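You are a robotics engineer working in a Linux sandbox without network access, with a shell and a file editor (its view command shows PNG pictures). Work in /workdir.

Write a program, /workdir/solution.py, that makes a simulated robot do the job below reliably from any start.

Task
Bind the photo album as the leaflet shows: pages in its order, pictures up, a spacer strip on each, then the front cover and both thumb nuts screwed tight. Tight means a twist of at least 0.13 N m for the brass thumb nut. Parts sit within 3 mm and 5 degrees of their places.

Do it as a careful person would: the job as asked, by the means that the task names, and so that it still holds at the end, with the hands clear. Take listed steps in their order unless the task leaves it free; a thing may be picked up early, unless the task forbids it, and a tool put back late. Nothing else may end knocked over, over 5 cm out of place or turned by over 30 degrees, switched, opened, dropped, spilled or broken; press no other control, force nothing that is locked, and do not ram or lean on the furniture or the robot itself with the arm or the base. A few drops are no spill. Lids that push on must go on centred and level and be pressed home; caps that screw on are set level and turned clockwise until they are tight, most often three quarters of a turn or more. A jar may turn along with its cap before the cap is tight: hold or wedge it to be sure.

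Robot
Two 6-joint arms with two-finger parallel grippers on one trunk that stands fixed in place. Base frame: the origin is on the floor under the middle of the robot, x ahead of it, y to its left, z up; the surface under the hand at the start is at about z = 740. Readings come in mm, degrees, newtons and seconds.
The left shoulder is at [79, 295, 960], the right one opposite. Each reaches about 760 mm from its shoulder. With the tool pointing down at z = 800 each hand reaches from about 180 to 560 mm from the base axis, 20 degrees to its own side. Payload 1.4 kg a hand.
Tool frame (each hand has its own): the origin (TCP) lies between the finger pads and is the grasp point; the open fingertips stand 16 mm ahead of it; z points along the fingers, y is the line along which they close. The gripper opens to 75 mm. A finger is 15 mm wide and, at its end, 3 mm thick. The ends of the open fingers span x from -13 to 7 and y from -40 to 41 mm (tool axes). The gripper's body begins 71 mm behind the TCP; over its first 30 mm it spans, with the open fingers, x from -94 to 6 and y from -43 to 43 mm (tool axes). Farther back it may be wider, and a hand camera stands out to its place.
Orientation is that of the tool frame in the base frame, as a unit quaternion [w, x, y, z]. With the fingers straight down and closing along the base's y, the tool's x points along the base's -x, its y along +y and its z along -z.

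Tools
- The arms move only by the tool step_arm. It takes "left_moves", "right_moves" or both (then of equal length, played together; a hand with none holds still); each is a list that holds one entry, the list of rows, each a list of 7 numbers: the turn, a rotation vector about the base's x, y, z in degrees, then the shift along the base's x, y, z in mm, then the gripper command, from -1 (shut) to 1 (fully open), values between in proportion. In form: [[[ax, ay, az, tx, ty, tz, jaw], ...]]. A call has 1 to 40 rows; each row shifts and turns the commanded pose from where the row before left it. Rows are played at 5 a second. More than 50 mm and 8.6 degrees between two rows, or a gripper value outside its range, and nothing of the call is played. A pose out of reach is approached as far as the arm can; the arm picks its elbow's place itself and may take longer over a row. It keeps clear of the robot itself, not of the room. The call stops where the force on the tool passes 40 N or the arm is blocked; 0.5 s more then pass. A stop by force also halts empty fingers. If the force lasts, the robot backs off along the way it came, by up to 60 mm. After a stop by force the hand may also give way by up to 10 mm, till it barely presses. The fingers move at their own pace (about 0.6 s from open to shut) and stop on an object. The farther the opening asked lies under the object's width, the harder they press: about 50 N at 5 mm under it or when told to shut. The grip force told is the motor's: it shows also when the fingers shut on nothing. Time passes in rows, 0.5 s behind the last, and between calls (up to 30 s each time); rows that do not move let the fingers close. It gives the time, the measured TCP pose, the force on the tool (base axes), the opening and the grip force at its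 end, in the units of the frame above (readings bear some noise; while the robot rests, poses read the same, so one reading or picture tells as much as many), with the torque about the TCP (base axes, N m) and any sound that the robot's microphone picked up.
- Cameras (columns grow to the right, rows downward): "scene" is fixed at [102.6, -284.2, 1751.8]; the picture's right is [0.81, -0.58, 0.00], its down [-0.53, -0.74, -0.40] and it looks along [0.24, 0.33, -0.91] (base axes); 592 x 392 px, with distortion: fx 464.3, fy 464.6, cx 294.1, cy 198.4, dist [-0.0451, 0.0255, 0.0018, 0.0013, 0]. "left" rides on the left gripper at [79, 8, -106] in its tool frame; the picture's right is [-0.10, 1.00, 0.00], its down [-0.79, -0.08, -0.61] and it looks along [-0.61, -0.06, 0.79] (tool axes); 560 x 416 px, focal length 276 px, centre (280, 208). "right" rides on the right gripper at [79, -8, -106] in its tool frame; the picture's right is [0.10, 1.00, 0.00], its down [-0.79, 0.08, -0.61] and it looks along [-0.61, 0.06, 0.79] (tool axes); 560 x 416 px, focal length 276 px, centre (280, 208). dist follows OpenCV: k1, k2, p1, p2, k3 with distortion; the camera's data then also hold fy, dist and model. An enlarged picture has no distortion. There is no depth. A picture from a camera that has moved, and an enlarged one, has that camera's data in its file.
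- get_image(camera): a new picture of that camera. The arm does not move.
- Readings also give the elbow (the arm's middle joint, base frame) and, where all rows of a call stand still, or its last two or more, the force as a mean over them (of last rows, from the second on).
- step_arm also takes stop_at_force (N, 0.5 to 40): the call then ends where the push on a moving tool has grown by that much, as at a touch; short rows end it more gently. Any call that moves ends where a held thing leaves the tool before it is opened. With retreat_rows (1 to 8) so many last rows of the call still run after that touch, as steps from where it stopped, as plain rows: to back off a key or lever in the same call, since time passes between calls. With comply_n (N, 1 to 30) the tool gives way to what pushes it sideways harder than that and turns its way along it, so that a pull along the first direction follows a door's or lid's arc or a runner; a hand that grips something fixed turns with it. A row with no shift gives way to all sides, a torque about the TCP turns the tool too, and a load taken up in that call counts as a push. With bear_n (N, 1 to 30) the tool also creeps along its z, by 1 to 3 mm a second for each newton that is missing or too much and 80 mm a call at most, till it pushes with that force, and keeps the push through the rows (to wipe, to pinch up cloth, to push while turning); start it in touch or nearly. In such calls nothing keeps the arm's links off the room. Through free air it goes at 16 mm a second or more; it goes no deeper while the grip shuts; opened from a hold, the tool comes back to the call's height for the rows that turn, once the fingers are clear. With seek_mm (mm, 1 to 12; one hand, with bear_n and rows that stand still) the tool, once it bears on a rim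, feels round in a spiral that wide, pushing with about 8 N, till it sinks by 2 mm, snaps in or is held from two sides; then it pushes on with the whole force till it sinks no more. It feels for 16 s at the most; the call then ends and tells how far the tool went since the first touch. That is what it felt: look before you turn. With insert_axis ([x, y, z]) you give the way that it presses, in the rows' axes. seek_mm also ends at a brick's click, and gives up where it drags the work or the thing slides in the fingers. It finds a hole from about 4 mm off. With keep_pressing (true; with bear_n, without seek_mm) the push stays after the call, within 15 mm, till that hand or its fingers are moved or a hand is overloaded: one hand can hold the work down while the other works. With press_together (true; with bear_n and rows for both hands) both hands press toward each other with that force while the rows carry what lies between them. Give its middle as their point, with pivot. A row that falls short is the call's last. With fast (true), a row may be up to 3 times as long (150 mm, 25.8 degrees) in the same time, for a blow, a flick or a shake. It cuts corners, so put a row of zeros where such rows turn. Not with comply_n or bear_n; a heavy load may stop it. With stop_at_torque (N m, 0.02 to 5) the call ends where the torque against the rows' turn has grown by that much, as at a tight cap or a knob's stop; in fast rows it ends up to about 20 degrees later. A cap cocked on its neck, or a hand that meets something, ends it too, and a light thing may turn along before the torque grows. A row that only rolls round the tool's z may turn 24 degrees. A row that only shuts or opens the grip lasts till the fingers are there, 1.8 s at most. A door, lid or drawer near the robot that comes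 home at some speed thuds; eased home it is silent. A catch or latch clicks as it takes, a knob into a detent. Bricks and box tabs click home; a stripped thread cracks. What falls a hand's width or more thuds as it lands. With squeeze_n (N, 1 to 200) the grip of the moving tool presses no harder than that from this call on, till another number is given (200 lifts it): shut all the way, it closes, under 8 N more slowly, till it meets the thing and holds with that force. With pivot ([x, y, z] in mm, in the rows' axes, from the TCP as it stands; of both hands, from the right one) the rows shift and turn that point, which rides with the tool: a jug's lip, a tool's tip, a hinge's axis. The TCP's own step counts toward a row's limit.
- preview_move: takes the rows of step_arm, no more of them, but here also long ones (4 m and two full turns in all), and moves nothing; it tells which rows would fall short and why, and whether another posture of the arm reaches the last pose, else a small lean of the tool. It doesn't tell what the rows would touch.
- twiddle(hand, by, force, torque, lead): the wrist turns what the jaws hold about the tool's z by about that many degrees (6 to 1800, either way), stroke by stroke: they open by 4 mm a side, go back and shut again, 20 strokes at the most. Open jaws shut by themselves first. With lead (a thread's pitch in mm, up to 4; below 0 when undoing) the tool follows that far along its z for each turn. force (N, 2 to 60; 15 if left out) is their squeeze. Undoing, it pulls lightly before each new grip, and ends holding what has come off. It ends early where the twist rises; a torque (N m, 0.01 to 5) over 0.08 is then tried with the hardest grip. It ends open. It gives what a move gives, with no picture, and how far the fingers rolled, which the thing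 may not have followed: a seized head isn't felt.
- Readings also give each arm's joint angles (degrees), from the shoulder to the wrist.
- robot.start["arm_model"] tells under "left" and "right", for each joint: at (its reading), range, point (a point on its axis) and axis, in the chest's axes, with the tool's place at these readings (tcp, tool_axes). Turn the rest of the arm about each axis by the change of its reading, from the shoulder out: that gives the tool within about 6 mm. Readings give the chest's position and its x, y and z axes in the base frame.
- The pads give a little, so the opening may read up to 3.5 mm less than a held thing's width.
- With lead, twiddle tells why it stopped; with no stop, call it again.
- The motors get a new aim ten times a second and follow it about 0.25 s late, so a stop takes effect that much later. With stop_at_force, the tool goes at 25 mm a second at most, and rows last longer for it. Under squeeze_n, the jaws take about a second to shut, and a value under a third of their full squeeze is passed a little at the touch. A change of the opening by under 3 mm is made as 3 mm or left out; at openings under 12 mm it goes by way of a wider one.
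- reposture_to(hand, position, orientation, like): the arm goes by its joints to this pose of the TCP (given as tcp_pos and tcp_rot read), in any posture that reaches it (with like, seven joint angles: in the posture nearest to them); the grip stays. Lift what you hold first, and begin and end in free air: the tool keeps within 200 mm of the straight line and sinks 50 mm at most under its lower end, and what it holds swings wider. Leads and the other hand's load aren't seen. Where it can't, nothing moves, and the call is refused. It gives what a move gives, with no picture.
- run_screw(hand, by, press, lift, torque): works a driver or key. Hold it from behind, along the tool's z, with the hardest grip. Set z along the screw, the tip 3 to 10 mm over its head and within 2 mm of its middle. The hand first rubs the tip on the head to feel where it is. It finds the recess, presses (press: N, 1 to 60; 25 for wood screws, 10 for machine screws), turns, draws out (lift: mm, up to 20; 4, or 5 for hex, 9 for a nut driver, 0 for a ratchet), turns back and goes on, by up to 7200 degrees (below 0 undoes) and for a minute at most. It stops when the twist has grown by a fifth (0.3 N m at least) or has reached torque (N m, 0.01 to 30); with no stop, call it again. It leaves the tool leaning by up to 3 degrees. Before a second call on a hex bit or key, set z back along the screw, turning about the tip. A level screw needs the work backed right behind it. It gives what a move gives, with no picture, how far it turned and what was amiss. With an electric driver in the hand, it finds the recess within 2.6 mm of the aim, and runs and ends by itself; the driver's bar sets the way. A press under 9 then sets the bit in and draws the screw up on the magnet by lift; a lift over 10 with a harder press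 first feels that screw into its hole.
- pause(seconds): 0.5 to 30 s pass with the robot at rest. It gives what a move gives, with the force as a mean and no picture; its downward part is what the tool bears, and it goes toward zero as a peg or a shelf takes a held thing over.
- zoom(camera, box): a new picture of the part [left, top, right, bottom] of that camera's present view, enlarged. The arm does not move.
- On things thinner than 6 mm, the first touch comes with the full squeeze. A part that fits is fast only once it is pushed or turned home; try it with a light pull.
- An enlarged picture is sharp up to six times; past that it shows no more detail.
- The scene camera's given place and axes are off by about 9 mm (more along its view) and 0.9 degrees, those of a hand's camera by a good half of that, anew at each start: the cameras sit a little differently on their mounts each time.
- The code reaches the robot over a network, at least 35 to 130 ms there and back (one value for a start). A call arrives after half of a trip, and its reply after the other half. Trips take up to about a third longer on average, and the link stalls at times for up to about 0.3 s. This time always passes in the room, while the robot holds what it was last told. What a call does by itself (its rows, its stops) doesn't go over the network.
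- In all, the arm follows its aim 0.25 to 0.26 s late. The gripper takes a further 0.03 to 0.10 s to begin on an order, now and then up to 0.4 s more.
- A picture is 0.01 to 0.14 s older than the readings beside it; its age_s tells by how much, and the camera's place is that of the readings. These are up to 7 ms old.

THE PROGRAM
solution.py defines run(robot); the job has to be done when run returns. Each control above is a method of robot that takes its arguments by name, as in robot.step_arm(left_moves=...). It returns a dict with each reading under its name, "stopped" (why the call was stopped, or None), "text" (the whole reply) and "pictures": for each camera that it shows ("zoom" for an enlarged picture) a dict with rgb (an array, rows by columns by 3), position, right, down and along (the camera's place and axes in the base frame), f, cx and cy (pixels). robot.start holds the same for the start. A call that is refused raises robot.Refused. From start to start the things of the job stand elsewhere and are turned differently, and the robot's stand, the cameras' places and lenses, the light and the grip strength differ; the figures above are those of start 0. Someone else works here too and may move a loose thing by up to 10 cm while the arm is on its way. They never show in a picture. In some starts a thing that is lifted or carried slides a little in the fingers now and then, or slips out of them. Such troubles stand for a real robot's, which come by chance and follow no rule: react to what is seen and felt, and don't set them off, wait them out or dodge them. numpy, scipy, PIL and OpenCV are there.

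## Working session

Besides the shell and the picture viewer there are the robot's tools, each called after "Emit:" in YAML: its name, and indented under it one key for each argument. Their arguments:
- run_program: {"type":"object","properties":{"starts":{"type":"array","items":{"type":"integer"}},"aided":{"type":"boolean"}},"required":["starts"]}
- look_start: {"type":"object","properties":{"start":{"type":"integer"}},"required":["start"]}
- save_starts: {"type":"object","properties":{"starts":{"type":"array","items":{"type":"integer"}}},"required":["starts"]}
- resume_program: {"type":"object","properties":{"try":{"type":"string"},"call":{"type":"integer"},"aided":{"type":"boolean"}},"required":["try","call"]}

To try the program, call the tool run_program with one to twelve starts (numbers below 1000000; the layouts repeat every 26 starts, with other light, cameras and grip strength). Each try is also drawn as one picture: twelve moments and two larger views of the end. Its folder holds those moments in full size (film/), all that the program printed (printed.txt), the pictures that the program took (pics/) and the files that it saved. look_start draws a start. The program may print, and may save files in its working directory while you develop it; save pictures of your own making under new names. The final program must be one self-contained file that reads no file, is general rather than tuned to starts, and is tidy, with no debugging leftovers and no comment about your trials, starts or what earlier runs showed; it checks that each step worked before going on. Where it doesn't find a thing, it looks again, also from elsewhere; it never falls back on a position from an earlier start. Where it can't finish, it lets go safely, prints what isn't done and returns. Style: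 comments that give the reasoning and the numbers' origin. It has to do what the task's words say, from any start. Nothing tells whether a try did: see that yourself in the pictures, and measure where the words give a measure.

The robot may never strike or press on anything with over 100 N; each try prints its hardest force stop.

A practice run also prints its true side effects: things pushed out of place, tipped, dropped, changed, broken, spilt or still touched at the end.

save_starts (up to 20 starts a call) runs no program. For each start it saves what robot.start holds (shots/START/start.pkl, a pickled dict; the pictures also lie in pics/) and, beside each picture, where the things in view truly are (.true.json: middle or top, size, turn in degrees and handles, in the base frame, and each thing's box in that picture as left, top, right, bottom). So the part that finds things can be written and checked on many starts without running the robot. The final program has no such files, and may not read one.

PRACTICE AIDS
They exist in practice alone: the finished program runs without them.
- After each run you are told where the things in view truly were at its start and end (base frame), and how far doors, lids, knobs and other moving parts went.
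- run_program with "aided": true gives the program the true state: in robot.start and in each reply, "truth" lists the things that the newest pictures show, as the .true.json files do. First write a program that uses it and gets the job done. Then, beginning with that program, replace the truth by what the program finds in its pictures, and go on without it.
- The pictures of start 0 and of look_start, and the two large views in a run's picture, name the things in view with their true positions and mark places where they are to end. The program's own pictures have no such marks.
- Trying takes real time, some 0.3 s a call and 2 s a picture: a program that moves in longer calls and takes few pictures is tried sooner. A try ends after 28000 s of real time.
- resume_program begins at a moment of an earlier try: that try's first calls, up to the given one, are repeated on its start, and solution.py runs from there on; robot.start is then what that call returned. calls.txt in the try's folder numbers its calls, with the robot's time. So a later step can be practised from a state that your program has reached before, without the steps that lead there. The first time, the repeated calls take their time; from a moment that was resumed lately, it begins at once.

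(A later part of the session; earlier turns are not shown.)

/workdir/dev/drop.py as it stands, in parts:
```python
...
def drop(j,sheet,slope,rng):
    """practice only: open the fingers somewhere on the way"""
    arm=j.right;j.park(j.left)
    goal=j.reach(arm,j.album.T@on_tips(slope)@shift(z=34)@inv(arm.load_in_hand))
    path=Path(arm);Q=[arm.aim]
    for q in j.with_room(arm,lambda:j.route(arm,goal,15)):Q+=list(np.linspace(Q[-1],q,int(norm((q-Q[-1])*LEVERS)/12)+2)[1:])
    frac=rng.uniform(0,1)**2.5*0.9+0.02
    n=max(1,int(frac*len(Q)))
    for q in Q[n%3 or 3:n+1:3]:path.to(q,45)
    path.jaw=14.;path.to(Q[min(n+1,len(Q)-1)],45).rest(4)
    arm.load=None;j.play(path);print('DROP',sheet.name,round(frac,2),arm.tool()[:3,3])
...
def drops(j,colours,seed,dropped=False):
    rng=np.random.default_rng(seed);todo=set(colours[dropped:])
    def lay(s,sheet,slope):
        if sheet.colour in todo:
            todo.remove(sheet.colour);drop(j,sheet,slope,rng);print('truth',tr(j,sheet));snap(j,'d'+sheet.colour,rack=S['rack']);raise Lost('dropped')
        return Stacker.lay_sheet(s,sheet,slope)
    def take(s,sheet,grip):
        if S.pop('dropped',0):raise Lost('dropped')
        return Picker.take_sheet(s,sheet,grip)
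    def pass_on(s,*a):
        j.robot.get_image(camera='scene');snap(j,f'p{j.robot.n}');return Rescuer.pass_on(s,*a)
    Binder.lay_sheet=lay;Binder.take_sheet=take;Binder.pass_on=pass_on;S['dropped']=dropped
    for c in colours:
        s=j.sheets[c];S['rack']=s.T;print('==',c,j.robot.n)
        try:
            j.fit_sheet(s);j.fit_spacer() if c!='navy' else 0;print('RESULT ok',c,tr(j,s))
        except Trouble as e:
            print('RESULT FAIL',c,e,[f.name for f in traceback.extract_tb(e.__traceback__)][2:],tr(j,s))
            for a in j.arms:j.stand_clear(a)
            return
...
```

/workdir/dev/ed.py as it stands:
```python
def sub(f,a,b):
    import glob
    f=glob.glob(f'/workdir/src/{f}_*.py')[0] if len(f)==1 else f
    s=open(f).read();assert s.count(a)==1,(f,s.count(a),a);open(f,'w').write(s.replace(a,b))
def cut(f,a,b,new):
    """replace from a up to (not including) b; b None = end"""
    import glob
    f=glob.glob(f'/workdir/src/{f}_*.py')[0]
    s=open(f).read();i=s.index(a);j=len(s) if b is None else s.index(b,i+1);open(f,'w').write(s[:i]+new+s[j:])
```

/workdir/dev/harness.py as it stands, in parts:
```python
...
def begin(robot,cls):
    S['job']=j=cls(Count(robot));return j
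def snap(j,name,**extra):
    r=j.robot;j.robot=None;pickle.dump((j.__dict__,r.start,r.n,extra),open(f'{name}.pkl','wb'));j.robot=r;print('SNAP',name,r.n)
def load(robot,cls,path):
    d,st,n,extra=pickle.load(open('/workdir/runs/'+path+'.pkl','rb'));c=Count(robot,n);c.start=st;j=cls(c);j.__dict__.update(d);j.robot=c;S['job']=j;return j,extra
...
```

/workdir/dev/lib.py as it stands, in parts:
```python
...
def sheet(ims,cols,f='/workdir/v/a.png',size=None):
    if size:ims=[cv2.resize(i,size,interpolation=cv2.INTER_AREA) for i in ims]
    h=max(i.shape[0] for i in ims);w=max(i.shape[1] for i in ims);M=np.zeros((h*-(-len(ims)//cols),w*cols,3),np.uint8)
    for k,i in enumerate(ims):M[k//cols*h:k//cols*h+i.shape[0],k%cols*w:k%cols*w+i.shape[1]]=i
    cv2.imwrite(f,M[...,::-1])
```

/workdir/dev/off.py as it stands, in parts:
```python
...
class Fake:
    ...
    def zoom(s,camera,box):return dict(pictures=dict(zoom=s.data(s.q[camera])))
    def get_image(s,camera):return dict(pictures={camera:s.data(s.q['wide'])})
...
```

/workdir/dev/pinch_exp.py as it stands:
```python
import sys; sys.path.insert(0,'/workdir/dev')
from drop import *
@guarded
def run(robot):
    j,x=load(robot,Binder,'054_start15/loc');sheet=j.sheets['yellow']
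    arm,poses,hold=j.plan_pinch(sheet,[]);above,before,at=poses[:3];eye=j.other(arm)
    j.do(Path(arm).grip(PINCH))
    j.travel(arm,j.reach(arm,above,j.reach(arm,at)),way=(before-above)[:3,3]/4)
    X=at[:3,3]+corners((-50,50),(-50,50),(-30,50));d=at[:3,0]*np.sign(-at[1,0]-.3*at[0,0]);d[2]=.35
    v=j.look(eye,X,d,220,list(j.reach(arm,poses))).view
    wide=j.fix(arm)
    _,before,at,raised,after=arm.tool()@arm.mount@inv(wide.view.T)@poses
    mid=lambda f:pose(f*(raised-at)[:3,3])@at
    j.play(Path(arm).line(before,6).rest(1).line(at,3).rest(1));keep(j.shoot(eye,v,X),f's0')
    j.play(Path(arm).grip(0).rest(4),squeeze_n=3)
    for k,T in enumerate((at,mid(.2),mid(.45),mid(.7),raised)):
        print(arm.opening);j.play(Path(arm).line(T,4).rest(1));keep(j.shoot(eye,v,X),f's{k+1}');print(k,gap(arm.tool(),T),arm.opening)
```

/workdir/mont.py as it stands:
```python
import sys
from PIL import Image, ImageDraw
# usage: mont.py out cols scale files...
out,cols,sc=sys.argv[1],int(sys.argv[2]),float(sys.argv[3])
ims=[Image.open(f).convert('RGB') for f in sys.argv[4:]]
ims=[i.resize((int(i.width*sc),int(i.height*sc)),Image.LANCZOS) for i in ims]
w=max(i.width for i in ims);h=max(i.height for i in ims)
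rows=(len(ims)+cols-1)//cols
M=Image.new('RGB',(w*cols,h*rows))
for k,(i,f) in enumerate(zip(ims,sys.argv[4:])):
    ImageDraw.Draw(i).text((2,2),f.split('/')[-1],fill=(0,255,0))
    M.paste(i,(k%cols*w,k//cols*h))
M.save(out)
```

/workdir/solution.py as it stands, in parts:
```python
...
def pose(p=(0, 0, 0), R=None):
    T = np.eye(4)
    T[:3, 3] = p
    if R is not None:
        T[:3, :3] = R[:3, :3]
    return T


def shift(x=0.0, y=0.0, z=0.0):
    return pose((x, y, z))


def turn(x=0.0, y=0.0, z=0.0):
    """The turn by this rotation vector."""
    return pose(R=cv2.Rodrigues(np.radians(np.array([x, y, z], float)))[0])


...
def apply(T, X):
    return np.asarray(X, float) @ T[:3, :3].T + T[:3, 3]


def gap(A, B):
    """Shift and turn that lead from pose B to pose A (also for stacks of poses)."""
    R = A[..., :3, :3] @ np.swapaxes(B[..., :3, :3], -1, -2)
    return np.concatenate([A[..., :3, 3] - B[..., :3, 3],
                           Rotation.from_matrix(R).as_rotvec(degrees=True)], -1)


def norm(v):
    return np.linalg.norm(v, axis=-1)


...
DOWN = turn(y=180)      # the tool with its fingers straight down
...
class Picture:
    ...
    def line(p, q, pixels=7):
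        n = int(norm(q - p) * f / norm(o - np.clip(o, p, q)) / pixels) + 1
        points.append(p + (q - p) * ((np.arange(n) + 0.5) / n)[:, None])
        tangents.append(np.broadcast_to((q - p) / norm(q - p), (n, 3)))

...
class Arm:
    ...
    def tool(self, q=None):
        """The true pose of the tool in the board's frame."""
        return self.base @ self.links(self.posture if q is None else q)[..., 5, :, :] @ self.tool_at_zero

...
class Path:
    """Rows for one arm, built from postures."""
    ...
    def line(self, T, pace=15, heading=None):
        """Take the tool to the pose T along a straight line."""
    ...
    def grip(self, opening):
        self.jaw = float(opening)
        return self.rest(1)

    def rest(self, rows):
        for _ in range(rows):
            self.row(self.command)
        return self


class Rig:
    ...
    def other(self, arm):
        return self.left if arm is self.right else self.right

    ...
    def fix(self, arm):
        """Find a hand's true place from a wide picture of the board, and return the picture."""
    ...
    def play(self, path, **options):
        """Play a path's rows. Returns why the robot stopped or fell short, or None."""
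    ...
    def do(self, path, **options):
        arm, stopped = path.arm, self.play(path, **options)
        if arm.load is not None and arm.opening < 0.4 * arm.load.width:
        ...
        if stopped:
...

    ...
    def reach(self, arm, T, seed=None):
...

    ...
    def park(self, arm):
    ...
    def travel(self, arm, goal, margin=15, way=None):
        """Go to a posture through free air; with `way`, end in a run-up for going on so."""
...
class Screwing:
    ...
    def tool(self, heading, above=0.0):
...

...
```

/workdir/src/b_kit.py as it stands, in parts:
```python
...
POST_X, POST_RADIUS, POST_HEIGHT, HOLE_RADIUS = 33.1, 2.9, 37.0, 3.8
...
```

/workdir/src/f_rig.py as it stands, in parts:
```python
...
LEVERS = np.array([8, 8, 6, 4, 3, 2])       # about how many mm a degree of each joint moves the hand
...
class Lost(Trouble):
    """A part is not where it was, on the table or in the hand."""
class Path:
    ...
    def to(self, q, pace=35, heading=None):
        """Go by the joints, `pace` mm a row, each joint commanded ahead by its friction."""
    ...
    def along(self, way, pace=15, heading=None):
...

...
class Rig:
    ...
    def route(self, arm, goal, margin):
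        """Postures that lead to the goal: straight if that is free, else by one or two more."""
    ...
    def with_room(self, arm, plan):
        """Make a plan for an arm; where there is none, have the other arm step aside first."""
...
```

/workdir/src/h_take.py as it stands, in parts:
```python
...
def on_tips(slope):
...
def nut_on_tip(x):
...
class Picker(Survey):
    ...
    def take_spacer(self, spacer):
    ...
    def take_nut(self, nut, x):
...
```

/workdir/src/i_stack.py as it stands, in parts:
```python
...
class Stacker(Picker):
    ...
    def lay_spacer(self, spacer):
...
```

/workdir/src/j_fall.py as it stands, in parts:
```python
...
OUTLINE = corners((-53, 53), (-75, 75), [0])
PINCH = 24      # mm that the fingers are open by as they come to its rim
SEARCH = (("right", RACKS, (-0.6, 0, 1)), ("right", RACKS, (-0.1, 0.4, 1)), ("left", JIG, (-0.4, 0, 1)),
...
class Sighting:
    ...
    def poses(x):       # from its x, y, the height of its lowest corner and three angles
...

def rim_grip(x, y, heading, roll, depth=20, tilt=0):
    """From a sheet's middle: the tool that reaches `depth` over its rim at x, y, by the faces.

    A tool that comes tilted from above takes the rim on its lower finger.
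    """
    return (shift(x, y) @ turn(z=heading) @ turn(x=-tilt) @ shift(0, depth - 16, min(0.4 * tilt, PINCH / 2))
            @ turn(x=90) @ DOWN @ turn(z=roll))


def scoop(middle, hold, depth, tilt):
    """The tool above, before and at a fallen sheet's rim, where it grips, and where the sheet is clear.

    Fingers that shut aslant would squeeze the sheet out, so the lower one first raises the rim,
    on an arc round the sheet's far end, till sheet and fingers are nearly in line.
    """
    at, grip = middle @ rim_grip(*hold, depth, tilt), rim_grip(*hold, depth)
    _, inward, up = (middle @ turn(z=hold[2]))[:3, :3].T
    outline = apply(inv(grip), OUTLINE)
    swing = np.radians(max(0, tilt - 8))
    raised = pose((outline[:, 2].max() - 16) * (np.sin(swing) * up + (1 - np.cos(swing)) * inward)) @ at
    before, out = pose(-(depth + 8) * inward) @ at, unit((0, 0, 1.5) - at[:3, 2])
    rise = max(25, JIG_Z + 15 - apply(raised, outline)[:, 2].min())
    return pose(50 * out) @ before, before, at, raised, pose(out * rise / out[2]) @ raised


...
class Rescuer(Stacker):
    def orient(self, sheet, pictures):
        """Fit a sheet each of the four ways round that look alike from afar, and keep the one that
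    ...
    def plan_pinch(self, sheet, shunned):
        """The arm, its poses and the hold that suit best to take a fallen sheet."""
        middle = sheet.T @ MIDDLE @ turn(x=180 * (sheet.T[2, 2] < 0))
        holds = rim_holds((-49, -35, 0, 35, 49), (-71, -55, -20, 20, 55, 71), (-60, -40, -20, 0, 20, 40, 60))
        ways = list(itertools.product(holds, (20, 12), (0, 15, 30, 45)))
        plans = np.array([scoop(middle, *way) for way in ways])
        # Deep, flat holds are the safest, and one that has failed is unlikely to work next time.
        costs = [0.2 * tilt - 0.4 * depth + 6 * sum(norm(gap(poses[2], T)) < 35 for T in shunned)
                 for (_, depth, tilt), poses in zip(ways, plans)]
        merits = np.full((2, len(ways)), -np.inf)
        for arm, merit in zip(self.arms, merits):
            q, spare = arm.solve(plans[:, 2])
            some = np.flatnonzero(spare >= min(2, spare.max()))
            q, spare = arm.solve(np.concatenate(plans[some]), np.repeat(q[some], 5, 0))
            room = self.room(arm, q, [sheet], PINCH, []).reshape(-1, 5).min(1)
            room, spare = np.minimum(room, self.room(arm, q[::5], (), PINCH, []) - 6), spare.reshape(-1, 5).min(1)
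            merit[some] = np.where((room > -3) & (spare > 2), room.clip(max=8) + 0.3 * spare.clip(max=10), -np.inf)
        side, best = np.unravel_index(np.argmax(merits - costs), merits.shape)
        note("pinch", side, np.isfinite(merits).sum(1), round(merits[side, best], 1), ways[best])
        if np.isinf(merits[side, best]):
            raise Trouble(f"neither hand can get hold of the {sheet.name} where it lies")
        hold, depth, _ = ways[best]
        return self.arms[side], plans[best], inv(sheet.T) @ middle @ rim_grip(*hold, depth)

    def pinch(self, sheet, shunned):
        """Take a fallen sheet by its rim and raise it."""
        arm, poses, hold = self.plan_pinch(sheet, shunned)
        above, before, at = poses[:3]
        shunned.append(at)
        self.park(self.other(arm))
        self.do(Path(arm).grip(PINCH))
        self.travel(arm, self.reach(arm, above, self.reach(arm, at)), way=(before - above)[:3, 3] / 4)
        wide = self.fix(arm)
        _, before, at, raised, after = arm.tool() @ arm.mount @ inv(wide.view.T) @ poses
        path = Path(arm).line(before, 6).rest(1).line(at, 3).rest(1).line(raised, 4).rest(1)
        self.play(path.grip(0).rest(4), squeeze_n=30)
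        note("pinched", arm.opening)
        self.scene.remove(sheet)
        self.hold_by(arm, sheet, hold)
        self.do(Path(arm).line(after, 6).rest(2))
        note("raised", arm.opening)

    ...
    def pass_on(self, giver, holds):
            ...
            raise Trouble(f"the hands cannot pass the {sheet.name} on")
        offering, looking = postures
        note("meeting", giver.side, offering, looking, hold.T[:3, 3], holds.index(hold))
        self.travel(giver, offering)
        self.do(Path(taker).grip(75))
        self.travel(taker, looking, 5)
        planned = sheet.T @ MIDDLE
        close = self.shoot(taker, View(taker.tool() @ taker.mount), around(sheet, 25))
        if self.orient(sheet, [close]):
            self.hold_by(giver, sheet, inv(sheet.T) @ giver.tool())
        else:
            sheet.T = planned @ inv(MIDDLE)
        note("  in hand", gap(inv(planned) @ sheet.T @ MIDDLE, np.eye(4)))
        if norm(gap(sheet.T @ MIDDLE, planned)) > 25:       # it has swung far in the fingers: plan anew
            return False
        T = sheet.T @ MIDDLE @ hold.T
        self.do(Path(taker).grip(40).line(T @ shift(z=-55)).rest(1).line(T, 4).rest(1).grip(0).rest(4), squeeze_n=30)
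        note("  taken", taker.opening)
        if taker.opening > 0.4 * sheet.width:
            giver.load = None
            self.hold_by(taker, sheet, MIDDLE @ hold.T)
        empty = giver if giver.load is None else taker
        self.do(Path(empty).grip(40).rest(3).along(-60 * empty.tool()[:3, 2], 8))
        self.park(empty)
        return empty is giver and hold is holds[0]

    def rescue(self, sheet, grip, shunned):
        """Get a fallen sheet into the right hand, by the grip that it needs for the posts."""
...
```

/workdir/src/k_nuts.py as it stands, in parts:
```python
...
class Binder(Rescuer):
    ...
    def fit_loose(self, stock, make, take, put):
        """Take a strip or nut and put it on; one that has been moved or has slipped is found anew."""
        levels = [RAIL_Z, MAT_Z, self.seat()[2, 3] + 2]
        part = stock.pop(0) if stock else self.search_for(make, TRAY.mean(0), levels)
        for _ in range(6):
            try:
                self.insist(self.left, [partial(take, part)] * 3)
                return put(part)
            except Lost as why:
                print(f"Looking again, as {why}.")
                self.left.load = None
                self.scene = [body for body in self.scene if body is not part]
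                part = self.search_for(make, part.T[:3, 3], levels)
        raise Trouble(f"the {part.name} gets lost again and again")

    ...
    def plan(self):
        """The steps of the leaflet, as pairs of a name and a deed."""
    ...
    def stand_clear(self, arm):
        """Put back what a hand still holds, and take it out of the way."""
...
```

```bash
cd /workdir && cp solution.py dev/pinch_exp.py; cp sol_047.py solution.py; dev/L 055_start15 | tail -12; python mont.py v/a.png 3 0.7 runs/055_start15/s?.png
```

```text
pinch 0 [35 0] 9.7 ((-35, 75, 240, 180), 20, 45)
15.7
0 [-.5 -2.14 .75 -.39 . -.36] 15.7
15.7
! short ['stopped in row 5 (left hand): the held thing left the tool; the commanded pose is now the measured one']
1 [-1.13 3.39 -11.38 .28 .53 .27] .0
0.0
2 [-4.93 1.43 -3.88 .53 .88 .06] .0
0.0
3 [-.03 -.56 -.67 .31 -.06 .16] .0
0.0
4 [-1.5 .68 -2.04 .31 .07 .04] .0
```

View /workdir/v/a.png

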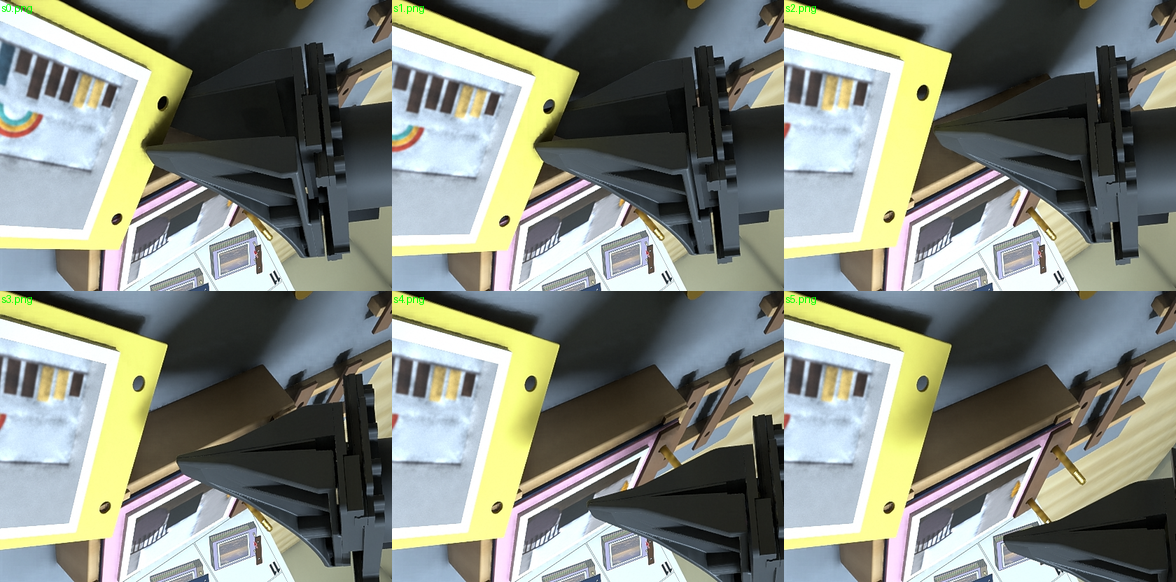

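```bash
cd /workdir/dev && python - <<'E'
from ed import *
sub('j','PINCH = 24 ','PINCH = 36 ')
sub('j','min(0.4 * tilt, PINCH / 2))','PINCH / 2 - max(0, 10 - 0.3 * tilt))')
sub('j','(20, 12), (0, 15, 30, 45)))','(30, 21, 13), (0, 15, 30, 45)))')
cut('j','        # Deep, flat holds','        merits = np.full','''        # Deep, flat holds are the safest, and one that has failed is unlikely to work next time.
        overlaps = [min(HALF - abs(apply(rim_grip(*hold, *how), (0, 0, 16))[:2])) for hold, *how in ways]
        costs = [0.3 * tilt - 0.7 * min(overlap, 14 + 0.5 * tilt) + 6 * sum(norm(gap(poses[2], T)) < 35 for T in shunned)
                 for (*_, tilt), overlap, poses in zip(ways, overlaps, plans)]
''')
E
cp pinch_exp.py ../solution.py
```

```text
(no output)
```

Emit:
resume_program:
  try: "054_start15"
  call: 165

```text
start 15: the program ran to its end; ended at 454 s after 7 calls; force stops 0; side effects: none; picture: runs/056_start15/film.png
truly, at the start (base frame, mm): pink album page middle [530.0, -165.0, 826.0], turned 90.0 degrees; brown spacer strip middle [505.0, 350.0, 760.0], turned -90.0 degrees; yellow album page middle [380.0, -96.0, 826.0], turned 90.0 degrees; brown spacer strip middle [505.0, 290.0, 760.0], turned -90.0 degrees; green album page middle [530.0, -235.0, 826.0], turned 90.0 degrees; brown spacer strip middle [505.0, 230.0, 760.0], turned -90.0 degrees; orange album page middle [530.0, -95.0, 826.0], turned 90.0 degrees; brown spacer strip middle [370.0, 355.0, 760.0], turned -90.0 degrees; purple album page middle [380.0, -166.0, 826.0], turned 90.0 degrees; brown spacer strip middle [370.0, 300.0, 760.0], turned -90.0 degrees; album front cover middle [380.0, -240.0, 826.0], turned -50.0 degrees; brass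 thumb nut middle [355.0, 235.0, 752.0], turned 90.0 degrees; brass thumb nut middle [355.0, 175.0, 752.0], turned 90.0 degrees; album back cover middle [485.0, 95.0, 802.0], turned -90.0 degrees; bookbinding project board middle [455.0, 50.0, 762.0], turned -90.0 degrees; keepsake box middle [465.0, -685.0, 755.0], turned -90.0 degrees
truly, at the end (base frame, mm): pink album page middle [485.0, 95.0, 787.0], turned -90.0 degrees; brown spacer strip middle [485.0, 158.0, 788.0], turned -90.0 degrees; yellow album page middle [371.0, -6.0, 772.0], turned -124.0 degrees; brown spacer strip middle [505.0, 290.0, 760.0], turned -90.0 degrees; green album page middle [530.0, -235.0, 826.0], turned 90.0 degrees; brown spacer strip middle [505.0, 230.0, 760.0], turned -90.0 degrees; orange album page middle [530.0, -95.0, 826.0], turned 90.0 degrees; brown spacer strip middle [370.0, 355.0, 760.0], turned -90.0 degrees; purple album page middle [380.0, -165.0, 826.0], turned 90.0 degrees; brown spacer strip middle [370.0, 300.0, 760.0], turned -90.0 degrees; album front cover middle [380.0, -240.0, 826.0], turned -10.0 degrees; brass thumb nut middle [355.0, 235.0, 752.0], turned 90.0 degrees; brass thumb nut middle [355.0, 175.0, 752.0], turned 90.0 degrees; album back cover middle [485.0, 95.0, 802.0], turned -90.0 degrees; bookbinding project board middle [455.0, 50.0, 762.0], turned -90.0 degrees
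FAILED Trouble('no place for the right camera to look from')
```

```bash
cd /workdir && cp sol_047.py solution.py; dev/L 056_start15 | tail -12; python mont.py v/a.png 3 0.7 runs/056_start15/s?.png
```

```text
 return deeds[-1]()
 ~~~~~~~~~^^
 File "/workdir/src/f_rig.py", line 348, in go
 goal = self.with_room(arm, lambda: self.viewpoint(arm, points, direction, distance, others, margin))
 File "/workdir/src/f_rig.py", line 330, in with_room
 return plan()
 File "/workdir/src/f_rig.py", line 348, in <lambda>
 goal = self.with_room(arm, lambda: self.viewpoint(arm, points, direction, distance, others, margin))
 ~~~~~~~~~~~~~~^^^^^^^^^^^^^^^^^^^^^^^^^^^^^^^^^^^^^^^^^^^^^^^^^^
 File "/workdir/src/f_rig.py", line 261, in viewpoint
 raise Trouble(f"no place for the {arm.side} camera to look from")
lib.Trouble: no place for the right camera to look fromTraceback (most recent call last):
  File "/workdir/mont.py", line 5, in <module>
    ims=[Image.open(f).convert('RGB') for f in sys.argv[4:]]
         ~~~~~~~~~~^^^
    fp = builtins.open(filename, "rb")
FileNotFoundError: [Errno 2] No such file or directory: 'runs/056_start15/s?.png'
```

View /workdir/v/a.png

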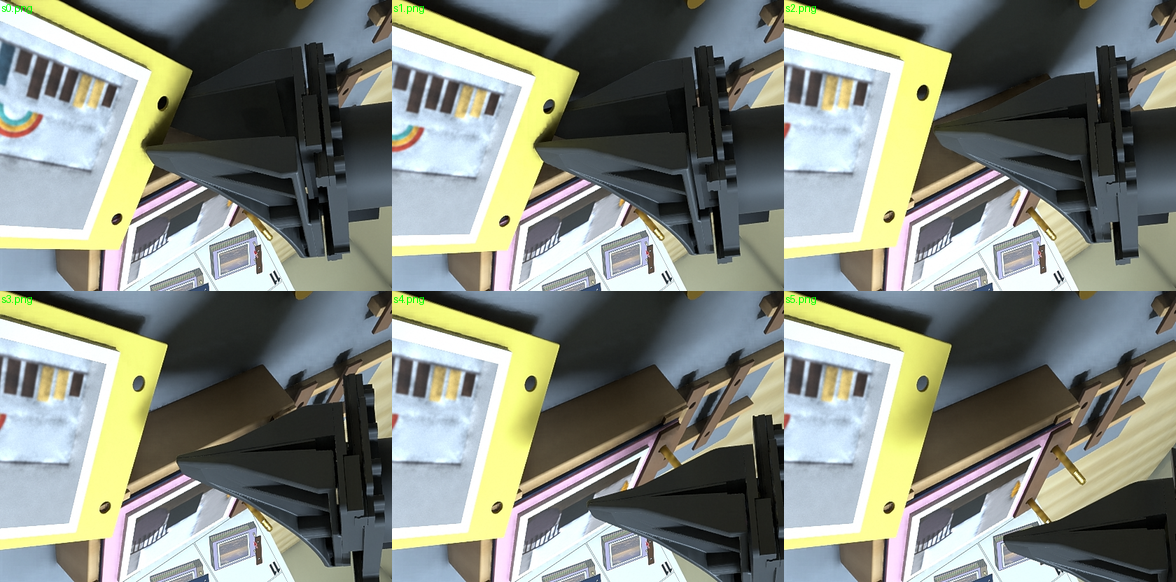

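```bash
cd /workdir/dev && python - <<'E'
from ed import *
cut('j','def rim_grip','def scoop','''def rim_grip(x, y, heading, roll, depth=20, tilt=0, higher=0):
    """From a sheet's middle: the tool that reaches `depth` over its rim at x, y, by the faces."""
    return (shift(x, y) @ turn(z=heading) @ turn(x=-tilt) @ shift(0, depth - 16, higher)
            @ turn(x=90) @ DOWN @ turn(z=roll))


''')
sub('j','''    at, grip = middle @ rim_grip(*hold, depth, tilt), rim_grip(*hold, depth)
''','''    at = middle @ rim_grip(*hold, depth, tilt, PINCH / 2 - max(0, 10 - 0.3 * tilt))
''')
sub('j','outline = apply(inv(grip), OUTLINE)','outline = apply(inv(rim_grip(*hold, depth)), OUTLINE)')
E
cat > pinch_exp.py <<'E'
import sys; sys.path.insert(0,'/workdir/dev')
from drop import *
@guarded
def run(robot):
    j,x=load(robot,Binder,'054_start15/loc');sheet=j.sheets['yellow']
    arm,poses,hold=j.plan_pinch(sheet,[]);above,before,at=poses[:3];eye=j.other(arm)
    j.park(eye);j.do(Path(arm).grip(PINCH))
    j.travel(arm,j.reach(arm,above,j.reach(arm,at)),way=(before-above)[:3,3]/4)
    wide=j.fix(arm)
    _,before,at,raised,after=arm.tool()@arm.mount@inv(wide.view.T)@poses
    mid=lambda f:pose(f*(raised-at)[:3,3])@at
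    z=lambda k:cv2.imwrite(f's{k}.png',j.robot.zoom(camera=arm.side,box=[140,60,420,268])['pictures']['zoom']['rgb'][...,::-1])
    j.play(Path(arm).line(before,6).rest(1).line(at,3).rest(1));z(0)
    if LIGHT:j.play(Path(arm).grip(0).rest(4),squeeze_n=3)
    for k,T in enumerate((at,mid(.2),mid(.45),mid(.7),raised)):
        j.play(Path(arm).line(T,4).rest(1));z(k+1);print(k,arm.opening,end=';')
    j.play(Path(arm).grip(0).rest(4),squeeze_n=30);print(arm.opening)
LIGHT=1
E
cp pinch_exp.py ../solution.py
```

```text
(no output)
```

Emit:
resume_program:
  try: "054_start15"
  call: 165

```text
start 15: the program ran to its end; ended at 471 s after 20 calls; force stops 0; side effects: album yellow is still touched; picture: runs/057_start15/film.png
truly, at the start (base frame, mm): pink album page middle [530.0, -165.0, 826.0], turned 90.0 degrees; brown spacer strip middle [505.0, 350.0, 760.0], turned -90.0 degrees; yellow album page middle [380.0, -96.0, 826.0], turned 90.0 degrees; brown spacer strip middle [505.0, 290.0, 760.0], turned -90.0 degrees; green album page middle [530.0, -235.0, 826.0], turned 90.0 degrees; brown spacer strip middle [505.0, 230.0, 760.0], turned -90.0 degrees; orange album page middle [530.0, -95.0, 826.0], turned 90.0 degrees; brown spacer strip middle [370.0, 355.0, 760.0], turned -90.0 degrees; purple album page middle [380.0, -166.0, 826.0], turned 90.0 degrees; brown spacer strip middle [370.0, 300.0, 760.0], turned -90.0 degrees; album front cover middle [380.0, -240.0, 826.0], turned -50.0 degrees; brass thumb nut middle [355.0, 235.0, 752.0], turned 90.0 degrees; brass thumb nut middle [355.0, 175.0, 752.0], turned 90.0 degrees; album back cover middle [485.0, 95.0, 802.0], turned -90.0 degrees; bookbinding project board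 middle [455.0, 50.0, 762.0], turned -90.0 degrees; keepsake box middle [465.0, -685.0, 755.0], turned -90.0 degrees
truly, at the end (base frame, mm): pink album page middle [485.0, 95.0, 787.0], turned -90.0 degrees; brown spacer strip middle [485.0, 158.0, 788.0], turned -89.0 degrees; yellow album page middle [350.0, -26.0, 796.0], turned -136.0 degrees; brown spacer strip middle [505.0, 290.0, 760.0], turned -90.0 degrees; green album page middle [530.0, -235.0, 826.0], turned 90.0 degrees; brown spacer strip middle [505.0, 230.0, 760.0], turned -90.0 degrees; orange album page middle [530.0, -95.0, 826.0], turned 90.0 degrees; purple album page middle [380.0, -165.0, 826.0], turned 90.0 degrees; album front cover middle [380.0, -240.0, 826.0], turned -52.0 degrees; brass thumb nut middle [355.0, 175.0, 752.0], turned 90.0 degrees; bookbinding project board middle [455.0, 50.0, 762.0], turned -90.0 degrees; album back cover middle [485.0, 95.0, 802.0], turned -90.0 degrees; photo album leaflet middle [767.0, 64.0, 873.0], turned -82.0 degrees; keepsake box middle [465.0, -685.0, 755.0], turned -90.0 degrees; folded red t-shirt middle [501.0, -687.0, 775.0], turned -89.0 degrees; folded green t-shirt middle [508.0, -686.0, 754.0], turned -91.0 degrees
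```

```bash
cd /workdir && cp sol_047.py solution.py; dev/L 057_start15 | tail -12; python mont.py v/a.png 6 0.42 runs/057_start15/s?.png
```

```text
pinch 0 [38 0] 2.4 ((-53, 55, -130, 180), 21, 30)
0 7.2;1 6.8;2 3.6;3 3.5;4 1.7;1.3
```

View /workdir/v/a.png

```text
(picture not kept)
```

```bash
cd /workdir/dev && python - <<'E'
from ed import *
cut('j','        path = Path(arm).line(before, 6)','        note("pinched"','''        self.play(Path(arm).line(before, 6).rest(1).line(at, 3).rest(1).grip(0).rest(4).line(raised, 4), squeeze_n=3)
        self.play(Path(arm).grip(0).rest(4), squeeze_n=30)
''')
sub('j','''    Fingers that shut aslant would squeeze the sheet out, so the lower one first raises the rim,
    on an arc round the sheet's far end, till sheet and fingers are nearly in line.
''','''    Fingers that shut hard aslant would squeeze the sheet out, so they first raise the rim with a
    light grip, on an arc round the sheet's far end, till sheet and fingers are nearly in line.
''')
sub('j','where it grips, and where','where it grips hard, and where')
sub('j','''        if self.orient(sheet, [close]):
            self.hold_by''','''        seen = self.orient(sheet, [close])
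        if seen:
            self.hold_by''')
sub('j','''        self.park(empty)
''','''        self.park(empty)
        if empty is taker and not seen:
            raise Lost(f"the {sheet.name} is in neither hand")
''')
E
cd ../runs; grep -H -E "Looking again|Stopped" 0[34][0-9]_*/printed.txt | sed 's/printed.txt://; s/Not done.*//; s/Looking again, as//' | uniq -c | cut -c1-120 | tail -50
```

```text
      1 047_start140/ the spacer strip has left the fingers.
      1 047_start143/ the yellow page has left the fingers.
      2 047_start143/ the yellow page is not between the fingers.
      1 047_start143/Stopped, as the yellow page gets lost again and again. 
      1 047_start153/ the yellow page has left the fingers.
      1 047_start153/ the thumb nut is no longer where it was.
```

```bash
cd /workdir/runs; grep -H -E "Looking again|Stopped|^lib\.|^FAILED" 0[234][0-9]_*/log.txt 2>/dev/null | grep -v -e "^049" | sed 's/log.txt://; s/Not done.*//; s/Looking again, as//' | uniq -c | cut -c1-110 | tail -45; for d in 0[34][0-9]_*; do echo ${d%%_*}; done | uniq -c | tr '\n' ';' | sed 's/  */ /g'
```

```text
      1 029_start27/lib.Trouble: the board with the back cover is not to be seen
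      1 029_start34/ the thumb nut is no longer where it was.
      1 029_start45/lib.Trouble: the board with the back cover is not to be seen
      1 029_start47/lib.Trouble: the spacer strip does not lie in its place on the posts
      1 032_start27/lib.Trouble: a place is out of the left arm's reach
      1 032_start32/lib.Trouble: a place is out of the left arm's reach
      1 032_start36/lib.Trouble: a place is out of the left arm's reach
      1 032_start44/lib.Trouble: a place is out of the left arm's reach
      1 032_start45/lib.Trouble: a place is out of the left arm's reach
      1 032_start50/lib.Trouble: a place is out of the left arm's reach
      1 032_start52/lib.Trouble: a place is out of the left arm's reach
      1 032_start55/lib.Trouble: a place is out of the left arm's reach
      1 034_start27/lib.Trouble: the spacer strip does not lie in its place on the posts
      1 034_start31/lib.Trouble: the thumb nut does not go onto the posts
      1 034_start32/lib.Trouble: the thumb nut does not go onto the posts
      1 034_start36/ the thumb nut is not on its post.
      5 034_start36/ the thumb nut is no longer where it was.
      1 034_start36/lib.Trouble: the thumb nut gets lost again and again
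      1 034_start41/lib.Trouble: the left arm stopped: stopped in row 7 (left hand): the held thing left the t
      1 034_start44/lib.Trouble: the spacer strip is not to be seen in the hand
      1 034_start45/lib.Trouble: the thumb nut does not go onto the posts
      1 034_start51/lib.Trouble: the right arm stopped: stopped in row 13 (right hand): the arm was blocked; t
      1 034_start52/lib.Trouble: the spacer strip does not lie in its place on the posts
      1 034_start55/lib.Trouble: the left arm stopped: stopped in row 9 (left hand): the held thing left the t
      1 037_start51/lib.Trouble: the right arm stopped: stopped in row 36 (right hand): the force on the tool 
      1 042_start79/lib.Trouble: the spacer strip is not to be seen well in the hand
      1 042_start80/lib.Trouble: the left arm stopped: it cannot go as far
      1 042_start82/ the thumb nut has left the fingers.
      1 042_start82/ the thumb nut is not on its post.
      1 042_start82/lib.Lost: the thumb nut is not on its post
      1 042_start82/lib.Trouble: no further thumb nut is to be found
      1 042_start83/lib.Lost: the orange page has left the fingers
      1 042_start87/lib.Trouble: the thumb nut is not to be seen well in the hand
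      1 042_start88/ the thumb nut has left the fingers.
      1 042_start88/lib.Lost: the thumb nut has left the fingers
      1 042_start88/lib.Trouble: no further thumb nut is to be found
      1 042_start99/ the thumb nut is no longer where it was.
      1 042_start99/ the thumb nut is not on its post.
      1 042_start99/ the thumb nut is no longer where it was.
      1 042_start99/lib.Trouble: the thumb nut is not to be seen well in the hand
      1 046_start106/ the thumb nut is not on its post.
      1 046_start106/ the thumb nut is no longer where it was.
      1 046_start106/lib.Lost: the thumb nut is no longer where it was
      1 046_start106/lib.Trouble: no further thumb nut is to be found
      1 046_start125/ the thumb nut is no longer where it was.
 8 032; 2 033; 12 034; 1 035; 1 036; 1 037; 1 038; 1 039; 3 040; 1 041; 12 042; 1 043; 1 044; 1 045; 12 046; 12 047; 1 048; 4 049;
```

```bash
cd /workdir; for r in 042_start82 042_start88 046_start106; do echo "## $r"; dev/L $r | grep -B7 -A3 -m1 "Looking again" | cut -c1-160; grep -o "brass[^/]*/[0-9]*" runs/$r/log.txt | tail -2; done; grep -n "def guess_places" -A42 src/e_find.py; grep -n "def settle" -A22 src/e_find.py
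```

```text
## 042_start82
 seen [.91 .77 .21 .56] 1.0 miss [-4.96 5.82 -4.99 1.2 1.62 .7]
 seen [.91 .84 .3 .23] 1.0 miss [-.08 2.86 -1.17 .81 1.6 .18]
 seen [.9 .78 .19 .33] 1.0 miss [.38 .98 .29 .5 1.6 .45]
 seen [.92 .91 .04 .21] 1.0 down [4.1 .5 -1.08] [2.5] [.6 2. 1.8]
Trying again, as the thumb nut does not go onto the posts.
! short ['stopped in row 8 (left hand): the held thing left the tool; the commanded pose is now the measured one']
watch [.84 .53 .83] [-.38 63.77 785.] -.36 [20. -131. 211.]
Looking again, as the thumb nut has left the fingers.
 grip miss [-1.55 .44 .08]
 grip miss [3.02 -1.33 2.3]
 grip miss [-1.13 .37 .47]
## 042_start88
 seen [.74 .74 .46 .51] 1.0 down [1.61 5.45 -2.14] [5.5] [-2.4 3. 2.5]
 seen [.87 .69 .38 .47] 1.0 miss [.11 .25 .1 -1.17 -.33 -.49]
 seen [.61 .72 .42 .53] 1.0 down [.21 5.78 -2.35] [5.06] [-2.7 3.3 2.9]
 seen [.79 .72 .44 .3] 1.0 miss [-.06 .34 -.14 .82 .84 -.49]
 seen [.52 .76 .7 .64] 1.0 seen [.79 .76 .72 .66] 3.0 down [1.28 4.17 -2.16] [4.24] [-2.5 2.9 2.5]
 seen [.52 .73 .5 .56] 1.0 seen [.79 .7 .67 .76] 3.0 miss [-3.84 .19 -7.01 -.03 .95 -.26]
! short ['stopped in row 4 (left hand): the held thing left the tool; the commanded pose is now the measured one']
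Looking again, as the thumb nut has left the fingers.
Traceback (most recent call last):
 File "/workdir/src/j_nuts.py", line 162, in fit_loose
 return put(part)
## 046_start106
stroke -8.9 [.03 .04 .1] [-4.3 .4 -.6] 20.5
stroke -9.3 [.06 .1 .16] [-7.4 1.1 -1.1] 20.9
stroke -9.7 [.08 .06 -.] [6. -.7 2.1] 20.9
stroke -10.0 [.08 .05 .09] [.4 -.4 -.3] 20.5
stroke -10.4 [.05 .1 .15] [-4.9 .6 -1.] 20.5
! short ['stopped in row 9 (left hand): the held thing left the tool; the commanded pose is now the measured one']
stroke -10.5 [.14 .34] [.2 . -1.] .0
Looking again, as the thumb nut is not on its post.
Looking again, as the thumb nut is no longer where it was.
Traceback (most recent call last):
 File "/workdir/src/j_nuts.py", line 161, in fit_loose
41:def guess_places(picture, part, level, area, scene, cast_of_light):
42-    """Poses, best first, at which a part may be lying flat on this level within the area.
43-
44-    The picture is redrawn from above at 2 mm a cell. Cells count for the part where they
45-    are more like it than like what is known to be there; the part's shape is slid over them.
46-    """
47-    low, high = area.min(0), area.max(0)
48-    cells = np.stack(np.meshgrid(np.arange(low[0], high[0], 2.0), np.arange(low[1], high[1], 2.0),
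49-                                 level + part.thickness, indexing="ij"), -1)[:, :, 0]
50-    u = picture.project(cells)
51-    shown = picture.shows(u)
52-    columns, rows = u[shown].round().astype(int).T
53-    seen = tone(cv2.GaussianBlur(picture.rgb, (0, 0), 0.8)[rows, columns]) - cast_of_light
54-    known = cast([b for b in scene if b is not part], picture.view.T[:3, 3], picture.rays(u[shown]))[1]
55-    looks = tone([COLOURS[part.colour]] + [GLARE] * (part.colour == "brass"))
56-
57-    def unlike(a, b):       # shade may darken a thing a lot, but little brightens it
58-        d = a - b
59-        return np.hypot(norm(d[..., 1:]), np.where(d[..., 0] > 0, 1.5, 0.6) * d[..., 0])
60-
61-    votes = np.zeros(shown.shape, np.float32)
62-    votes[shown] = np.clip(4 * (unlike(seen, known) - unlike(seen[:, None], looks).min(1)), 0, 1)
63-    span = part.spans()[0]
64-    middle, half = span.mean(0), np.ptp(span, axis=0)[:2] / 2
65-    n = int(norm(half) / 2) + 4
66-    around = 2.0 * np.moveaxis(np.mgrid[-n:n + 1, -n:n + 1], 0, -1)
67-    headings, scores = [0] if part.rods else range(0, 180, 5), []
68-    for heading in headings:
69-        beyond = norm(around) - half[0] if part.rods else (abs(around @ turn(z=heading)[:2, :2]) - half).max(-1)
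70-        inside, rim = beyond < 0, (beyond > 2) & (beyond < 8)
71-        scores.append(cv2.filter2D(votes, -1, inside / inside.sum() - rim / rim.sum(), borderType=cv2.BORDER_CONSTANT))
72-    score, which = np.max(scores, 0), np.argmax(scores, 0)
73-    for _ in range(10):
74-        at = np.unravel_index(score.argmax(), score.shape)
75-        if score[at] < 0.3:
76-            return
77-        yield shift(*cells[at][:2], level) @ turn(z=headings[which[at]]) @ shift(*-middle[:2])
78-        score[(abs((cells - cells[at])[..., :2] @ turn(z=headings[which[at]])[:2, :2]) < 1.6 * half).all(-1)] = 0
79-
80-
81-def settle(part, scene):
82-    """Let a part down onto what lies under it: the lowest plane that clears all of that."""
83-    low, high = part.spans()[0]
81:def settle(part, scene):
82-    """Let a part down onto what lies under it: the lowest plane that clears all of that."""
83-    low, high = part.spans()[0]
84-    middle = (low + high) / 2 * (1, 1, 0)
85-    sole = corners(np.linspace(low[0], high[0], 28), np.linspace(low[1], high[1], 7), [0]) - middle
86-    sole = sole[norm(sole) <= high[0]] if part.rods else sole
87-    flat = shift(*apply(part.T, middle)[:2]) @ turn(z=heading_of(part.T))
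88-    far_above = apply(flat, (0, 0, 5e4))
89-    ground = np.maximum(TABLE_Z, 5e4 - cast(scene, far_above, unit(apply(flat, sole + (0, 0, MAT_Z)) - far_above))[0])
90-    a, b, z = linprog([0, 0, 1], -(sole + (0, 0, 1)), -ground, bounds=[(-1, 1), (-1, 1), (0, None)]).x
91-    part.T = flat @ shift(z=z) @ turn(*np.degrees(np.arctan([b, -a]))) @ pose(-middle)
92-
93-
94-def find_leaflet(picture):
95-    """The pose at which the leaflet's rim has white paper inside and wall or table outside."""
96-    def rim(margin):
97-        y, z = np.linspace(-210, 210, 40), np.linspace(0, 297, 30)
98-        return np.vstack([corners([0], y, (-margin, 297 + margin)), corners([0], (-210 - margin, 210 + margin), z)])
99-
100-    # Wood and wall are yellowish, so the paper stands out best in the blue channel.
101-    blue = cv2.GaussianBlur(np.log(picture.rgb[..., 2] + np.float32(12)), (0, 0), 1)
102-    rims = np.array([rim(margin) for margin in (-3, -6, 3, 9)])
103-
```

```bash
cd /workdir/dev && cat > drop2.py <<'E'
import sys; sys.path.insert(0,'/workdir/dev')
from harness import *
import traceback
def tr(j,part):
    T=[t for t in j.robot.get_image(camera='scene').get('truth',[]) if part.name in t['name']]
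    if not T:return None
    C=apply(j.left.base,[t['centre'] for t in T]);known=np.array([b.T[:3,3] for b in j.scene if b.name==part.name and b is not part]+[(0,0,0)])
    k=cdist(C,known).min(1).argmax();return C[k].round().tolist(),T[k]['yaw'],T[k]['tilt']
def drop(j,part,rng):
    """practice only: open the fingers somewhere on the way"""
    arm=j.left
    place=nut_on_tip(POST_X*rng.choice([-1,1])) if part.rods else on_tips(0)
    goal=j.reach(arm,j.album.T@place@shift(z=22)@inv(arm.load_in_hand))
    path=Path(arm);Q=[arm.aim]
    for q in j.with_room(arm,lambda:j.route(arm,goal,15)):Q+=list(np.linspace(Q[-1],q,int(norm((q-Q[-1])*LEVERS)/12)+2)[1:])
    frac=rng.uniform(0,1);n=max(1,int(frac*len(Q)))
    for q in Q[n%3 or 3:n+1:3]:path.to(q,45)
    path.jaw=part.width+5;path.to(Q[min(n+1,len(Q)-1)],45).rest(4)
    arm.load=None;j.play(path);part.T=arm.tool()@arm.load_in_hand;print('DROP',part.name,round(frac,2),arm.tool()[:3,3])
    j.play(Path(arm).along((0,0,30)));j.park(arm)
def trial(j,part,rng,n,dropped=False):
    """drop it n times, then lay it on"""
    nut=bool(part.rods);left=[n];first=[dropped]
    def take(p):
        if first.pop() if first else 0:raise Lost('dropped')
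        j.take_nut(p,POST_X) if nut else j.take_spacer(p)
    def put(p):
        print('RESULT held',j.left.opening)
        if left[0]:
            left[0]-=1;drop(j,p,rng);print('truth',tr(j,p));snap(j,f'e{j.robot.n}',part=p);raise Lost('dropped')
        j.stand_clear(j.left) if nut else j.lay_spacer(p)
    try:j.fit_loose([part],make_nut if nut else make_spacer,take,put)
    except Trouble as e:
        print('RESULT FAIL',e,[f.name for f in traceback.extract_tb(e.__traceback__)][2:])
        for a in j.arms:j.stand_clear(a)
        print('truth',tr(j,part))
    j.park(j.right)
E
cat > ../solution.py <<'E'
import sys; sys.path.insert(0,'/workdir/dev')
from drop2 import *
@guarded
def run(robot):
    j=begin(robot,Binder);steps=j.plan();rng=np.random.default_rng(int(abs(robot.start['right_tcp_pos'][0])*10));steps[0][1]();j.park(j.right)
    for p in j.nuts[:2]+j.spacers[:3]:print('==',p.name,j.robot.n);trial(j,p,rng,2)
E
```

```text
(no output)
```

Emit:
run_program:
  starts: [2,3]
  aided: true

```text
start 2: the program ran to its end; ended at 804 s after 396 calls; force stops 0; side effects: none; picture: runs/058_start2/film.png
truly, at the start (base frame, mm): pink album page middle [580.0, -215.0, 826.0], turned 90.0 degrees; brown spacer strip middle [555.0, 300.0, 760.0], turned -90.0 degrees; yellow album page middle [430.0, -146.0, 826.0], turned 90.0 degrees; brown spacer strip middle [555.0, 240.0, 760.0], turned -90.0 degrees; green album page middle [580.0, -285.0, 826.0], turned 90.0 degrees; brown spacer strip middle [555.0, 180.0, 760.0], turned -90.0 degrees; orange album page middle [580.0, -145.0, 826.0], turned 90.0 degrees; brown spacer strip middle [420.0, 305.0, 760.0], turned -90.0 degrees; purple album page middle [430.0, -216.0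, 826.0], turned 90.0 degrees; brown spacer strip middle [420.0, 250.0, 760.0], turned -90.0 degrees; album front cover middle [430.0, -290.0, 826.0], turned -50.0 degrees; brass thumb nut middle [405.0, 185.0, 752.0], turned 90.0 degrees; brass thumb nut middle [405.0, 125.0, 752.0], turned 90.0 degrees; keepsake box middle [515.0, -735.0, 755.0], turned -90.0 degrees
truly, at the end (base frame, mm): pink album page middle [534.0, 44.0, 787.0], turned -90.0 degrees; brown spacer strip middle [544.0, 138.0, 757.0], turned -91.0 degrees; yellow album page middle [430.0, -145.0, 826.0], turned 90.0 degrees; brown spacer strip middle [555.0, 241.0, 760.0], turned -91.0 degrees; green album page middle [580.0, -285.0, 826.0], turned 90.0 degrees; brown spacer strip middle [535.0, 108.0, 788.0], turned -90.0 degrees; orange album page middle [580.0, -145.0, 826.0], turned 90.0 degrees; purple album page middle [430.0, -215.0, 826.0], turned 90.0 degrees; brown spacer strip middle [495.0, 142.0, 756.0], turned 97.0 degrees; album front cover middle [430.0, -290.0, 826.0], turned -15.0 degrees; brass thumb nut middle [540.0, 179.0, 752.0], turned 61.0 degrees; brass thumb nut middle [459.0, 74.0, 752.0], turned 96.0 degrees

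start 3: the program ran to its end; ended at 1261 s after 592 calls; force stops 3, the hardest at 42 N; side effects: none; picture: runs/058_start3/film.png
truly, at the start (base frame, mm): pink album page middle [480.0, -165.0, 826.0], turned 90.0 degrees; brown spacer strip middle [455.0, 350.0, 760.0], turned -90.0 degrees; yellow album page middle [330.0, -96.0, 826.0], turned 90.0 degrees; brown spacer strip middle [455.0, 290.0, 760.0], turned -90.0 degrees; green album page middle [480.0, -235.0, 826.0], turned 90.0 degrees; brown spacer strip middle [455.0, 230.0, 760.0], turned -90.0 degrees; orange album page middle [480.0, -95.0, 826.0], turned 90.0 degrees; brown spacer strip middle [320.0, 355.0, 760.0], turned -90.0 degrees; purple album page middle [330.0, -166.0, 826.0], turned 90.0 degrees; brown spacer strip middle [320.0, 300.0, 760.0], turned -90.0 degrees; album front cover middle [330.0, -240.0, 826.0], turned -49.0 degrees; brass thumb nut middle [305.0, 235.0, 752.0], turned 90.0 degrees; brass thumb nut middle [318.0, 161.0, 752.0], turned -103.0 degrees; album back cover middle [435.0, 95.0, 802.0], turned -90.0 degrees; bookbinding project board middle [405.0, 50.0, 762.0], turned -90.0 degrees; folded red t-shirt middle [451.0, -687.0, 775.0], turned -89.0 degrees
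truly, at the end (base frame, mm): pink album page middle [436.0, 95.0, 787.0], turned -90.0 degrees; yellow album page middle [331.0, -95.0, 826.0], turned 90.0 degrees; brown spacer strip middle [461.0, 189.0, 748.0], turned 89.0 degrees; green album page middle [481.0, -235.0, 826.0], turned 90.0 degrees; brown spacer strip middle [437.0, 160.0, 788.0], turned -90.0 degrees; orange album page middle [481.0, -95.0, 826.0], turned 90.0 degrees; brown spacer strip middle [403.0, 262.0, 757.0], turned -32.0 degrees; purple album page middle [331.0, -165.0, 826.0], turned 90.0 degrees; album front cover middle [331.0, -240.0, 826.0], turned -13.0 degrees; brass thumb nut middle [344.0, 119.0, 752.0], turned -108.0 degrees; folded red t-shirt middle [451.0, -687.0, 775.0], turned -89.0 degrees; keepsake box middle [415.0, -685.0, 755.0], turned -90.0 degrees; folded green t-shirt middle [458.0, -686.0, 754.0], turned -91.0 degrees; toy cube middle [277.0, -785.0, 761.0], turned -78.0 degrees
```

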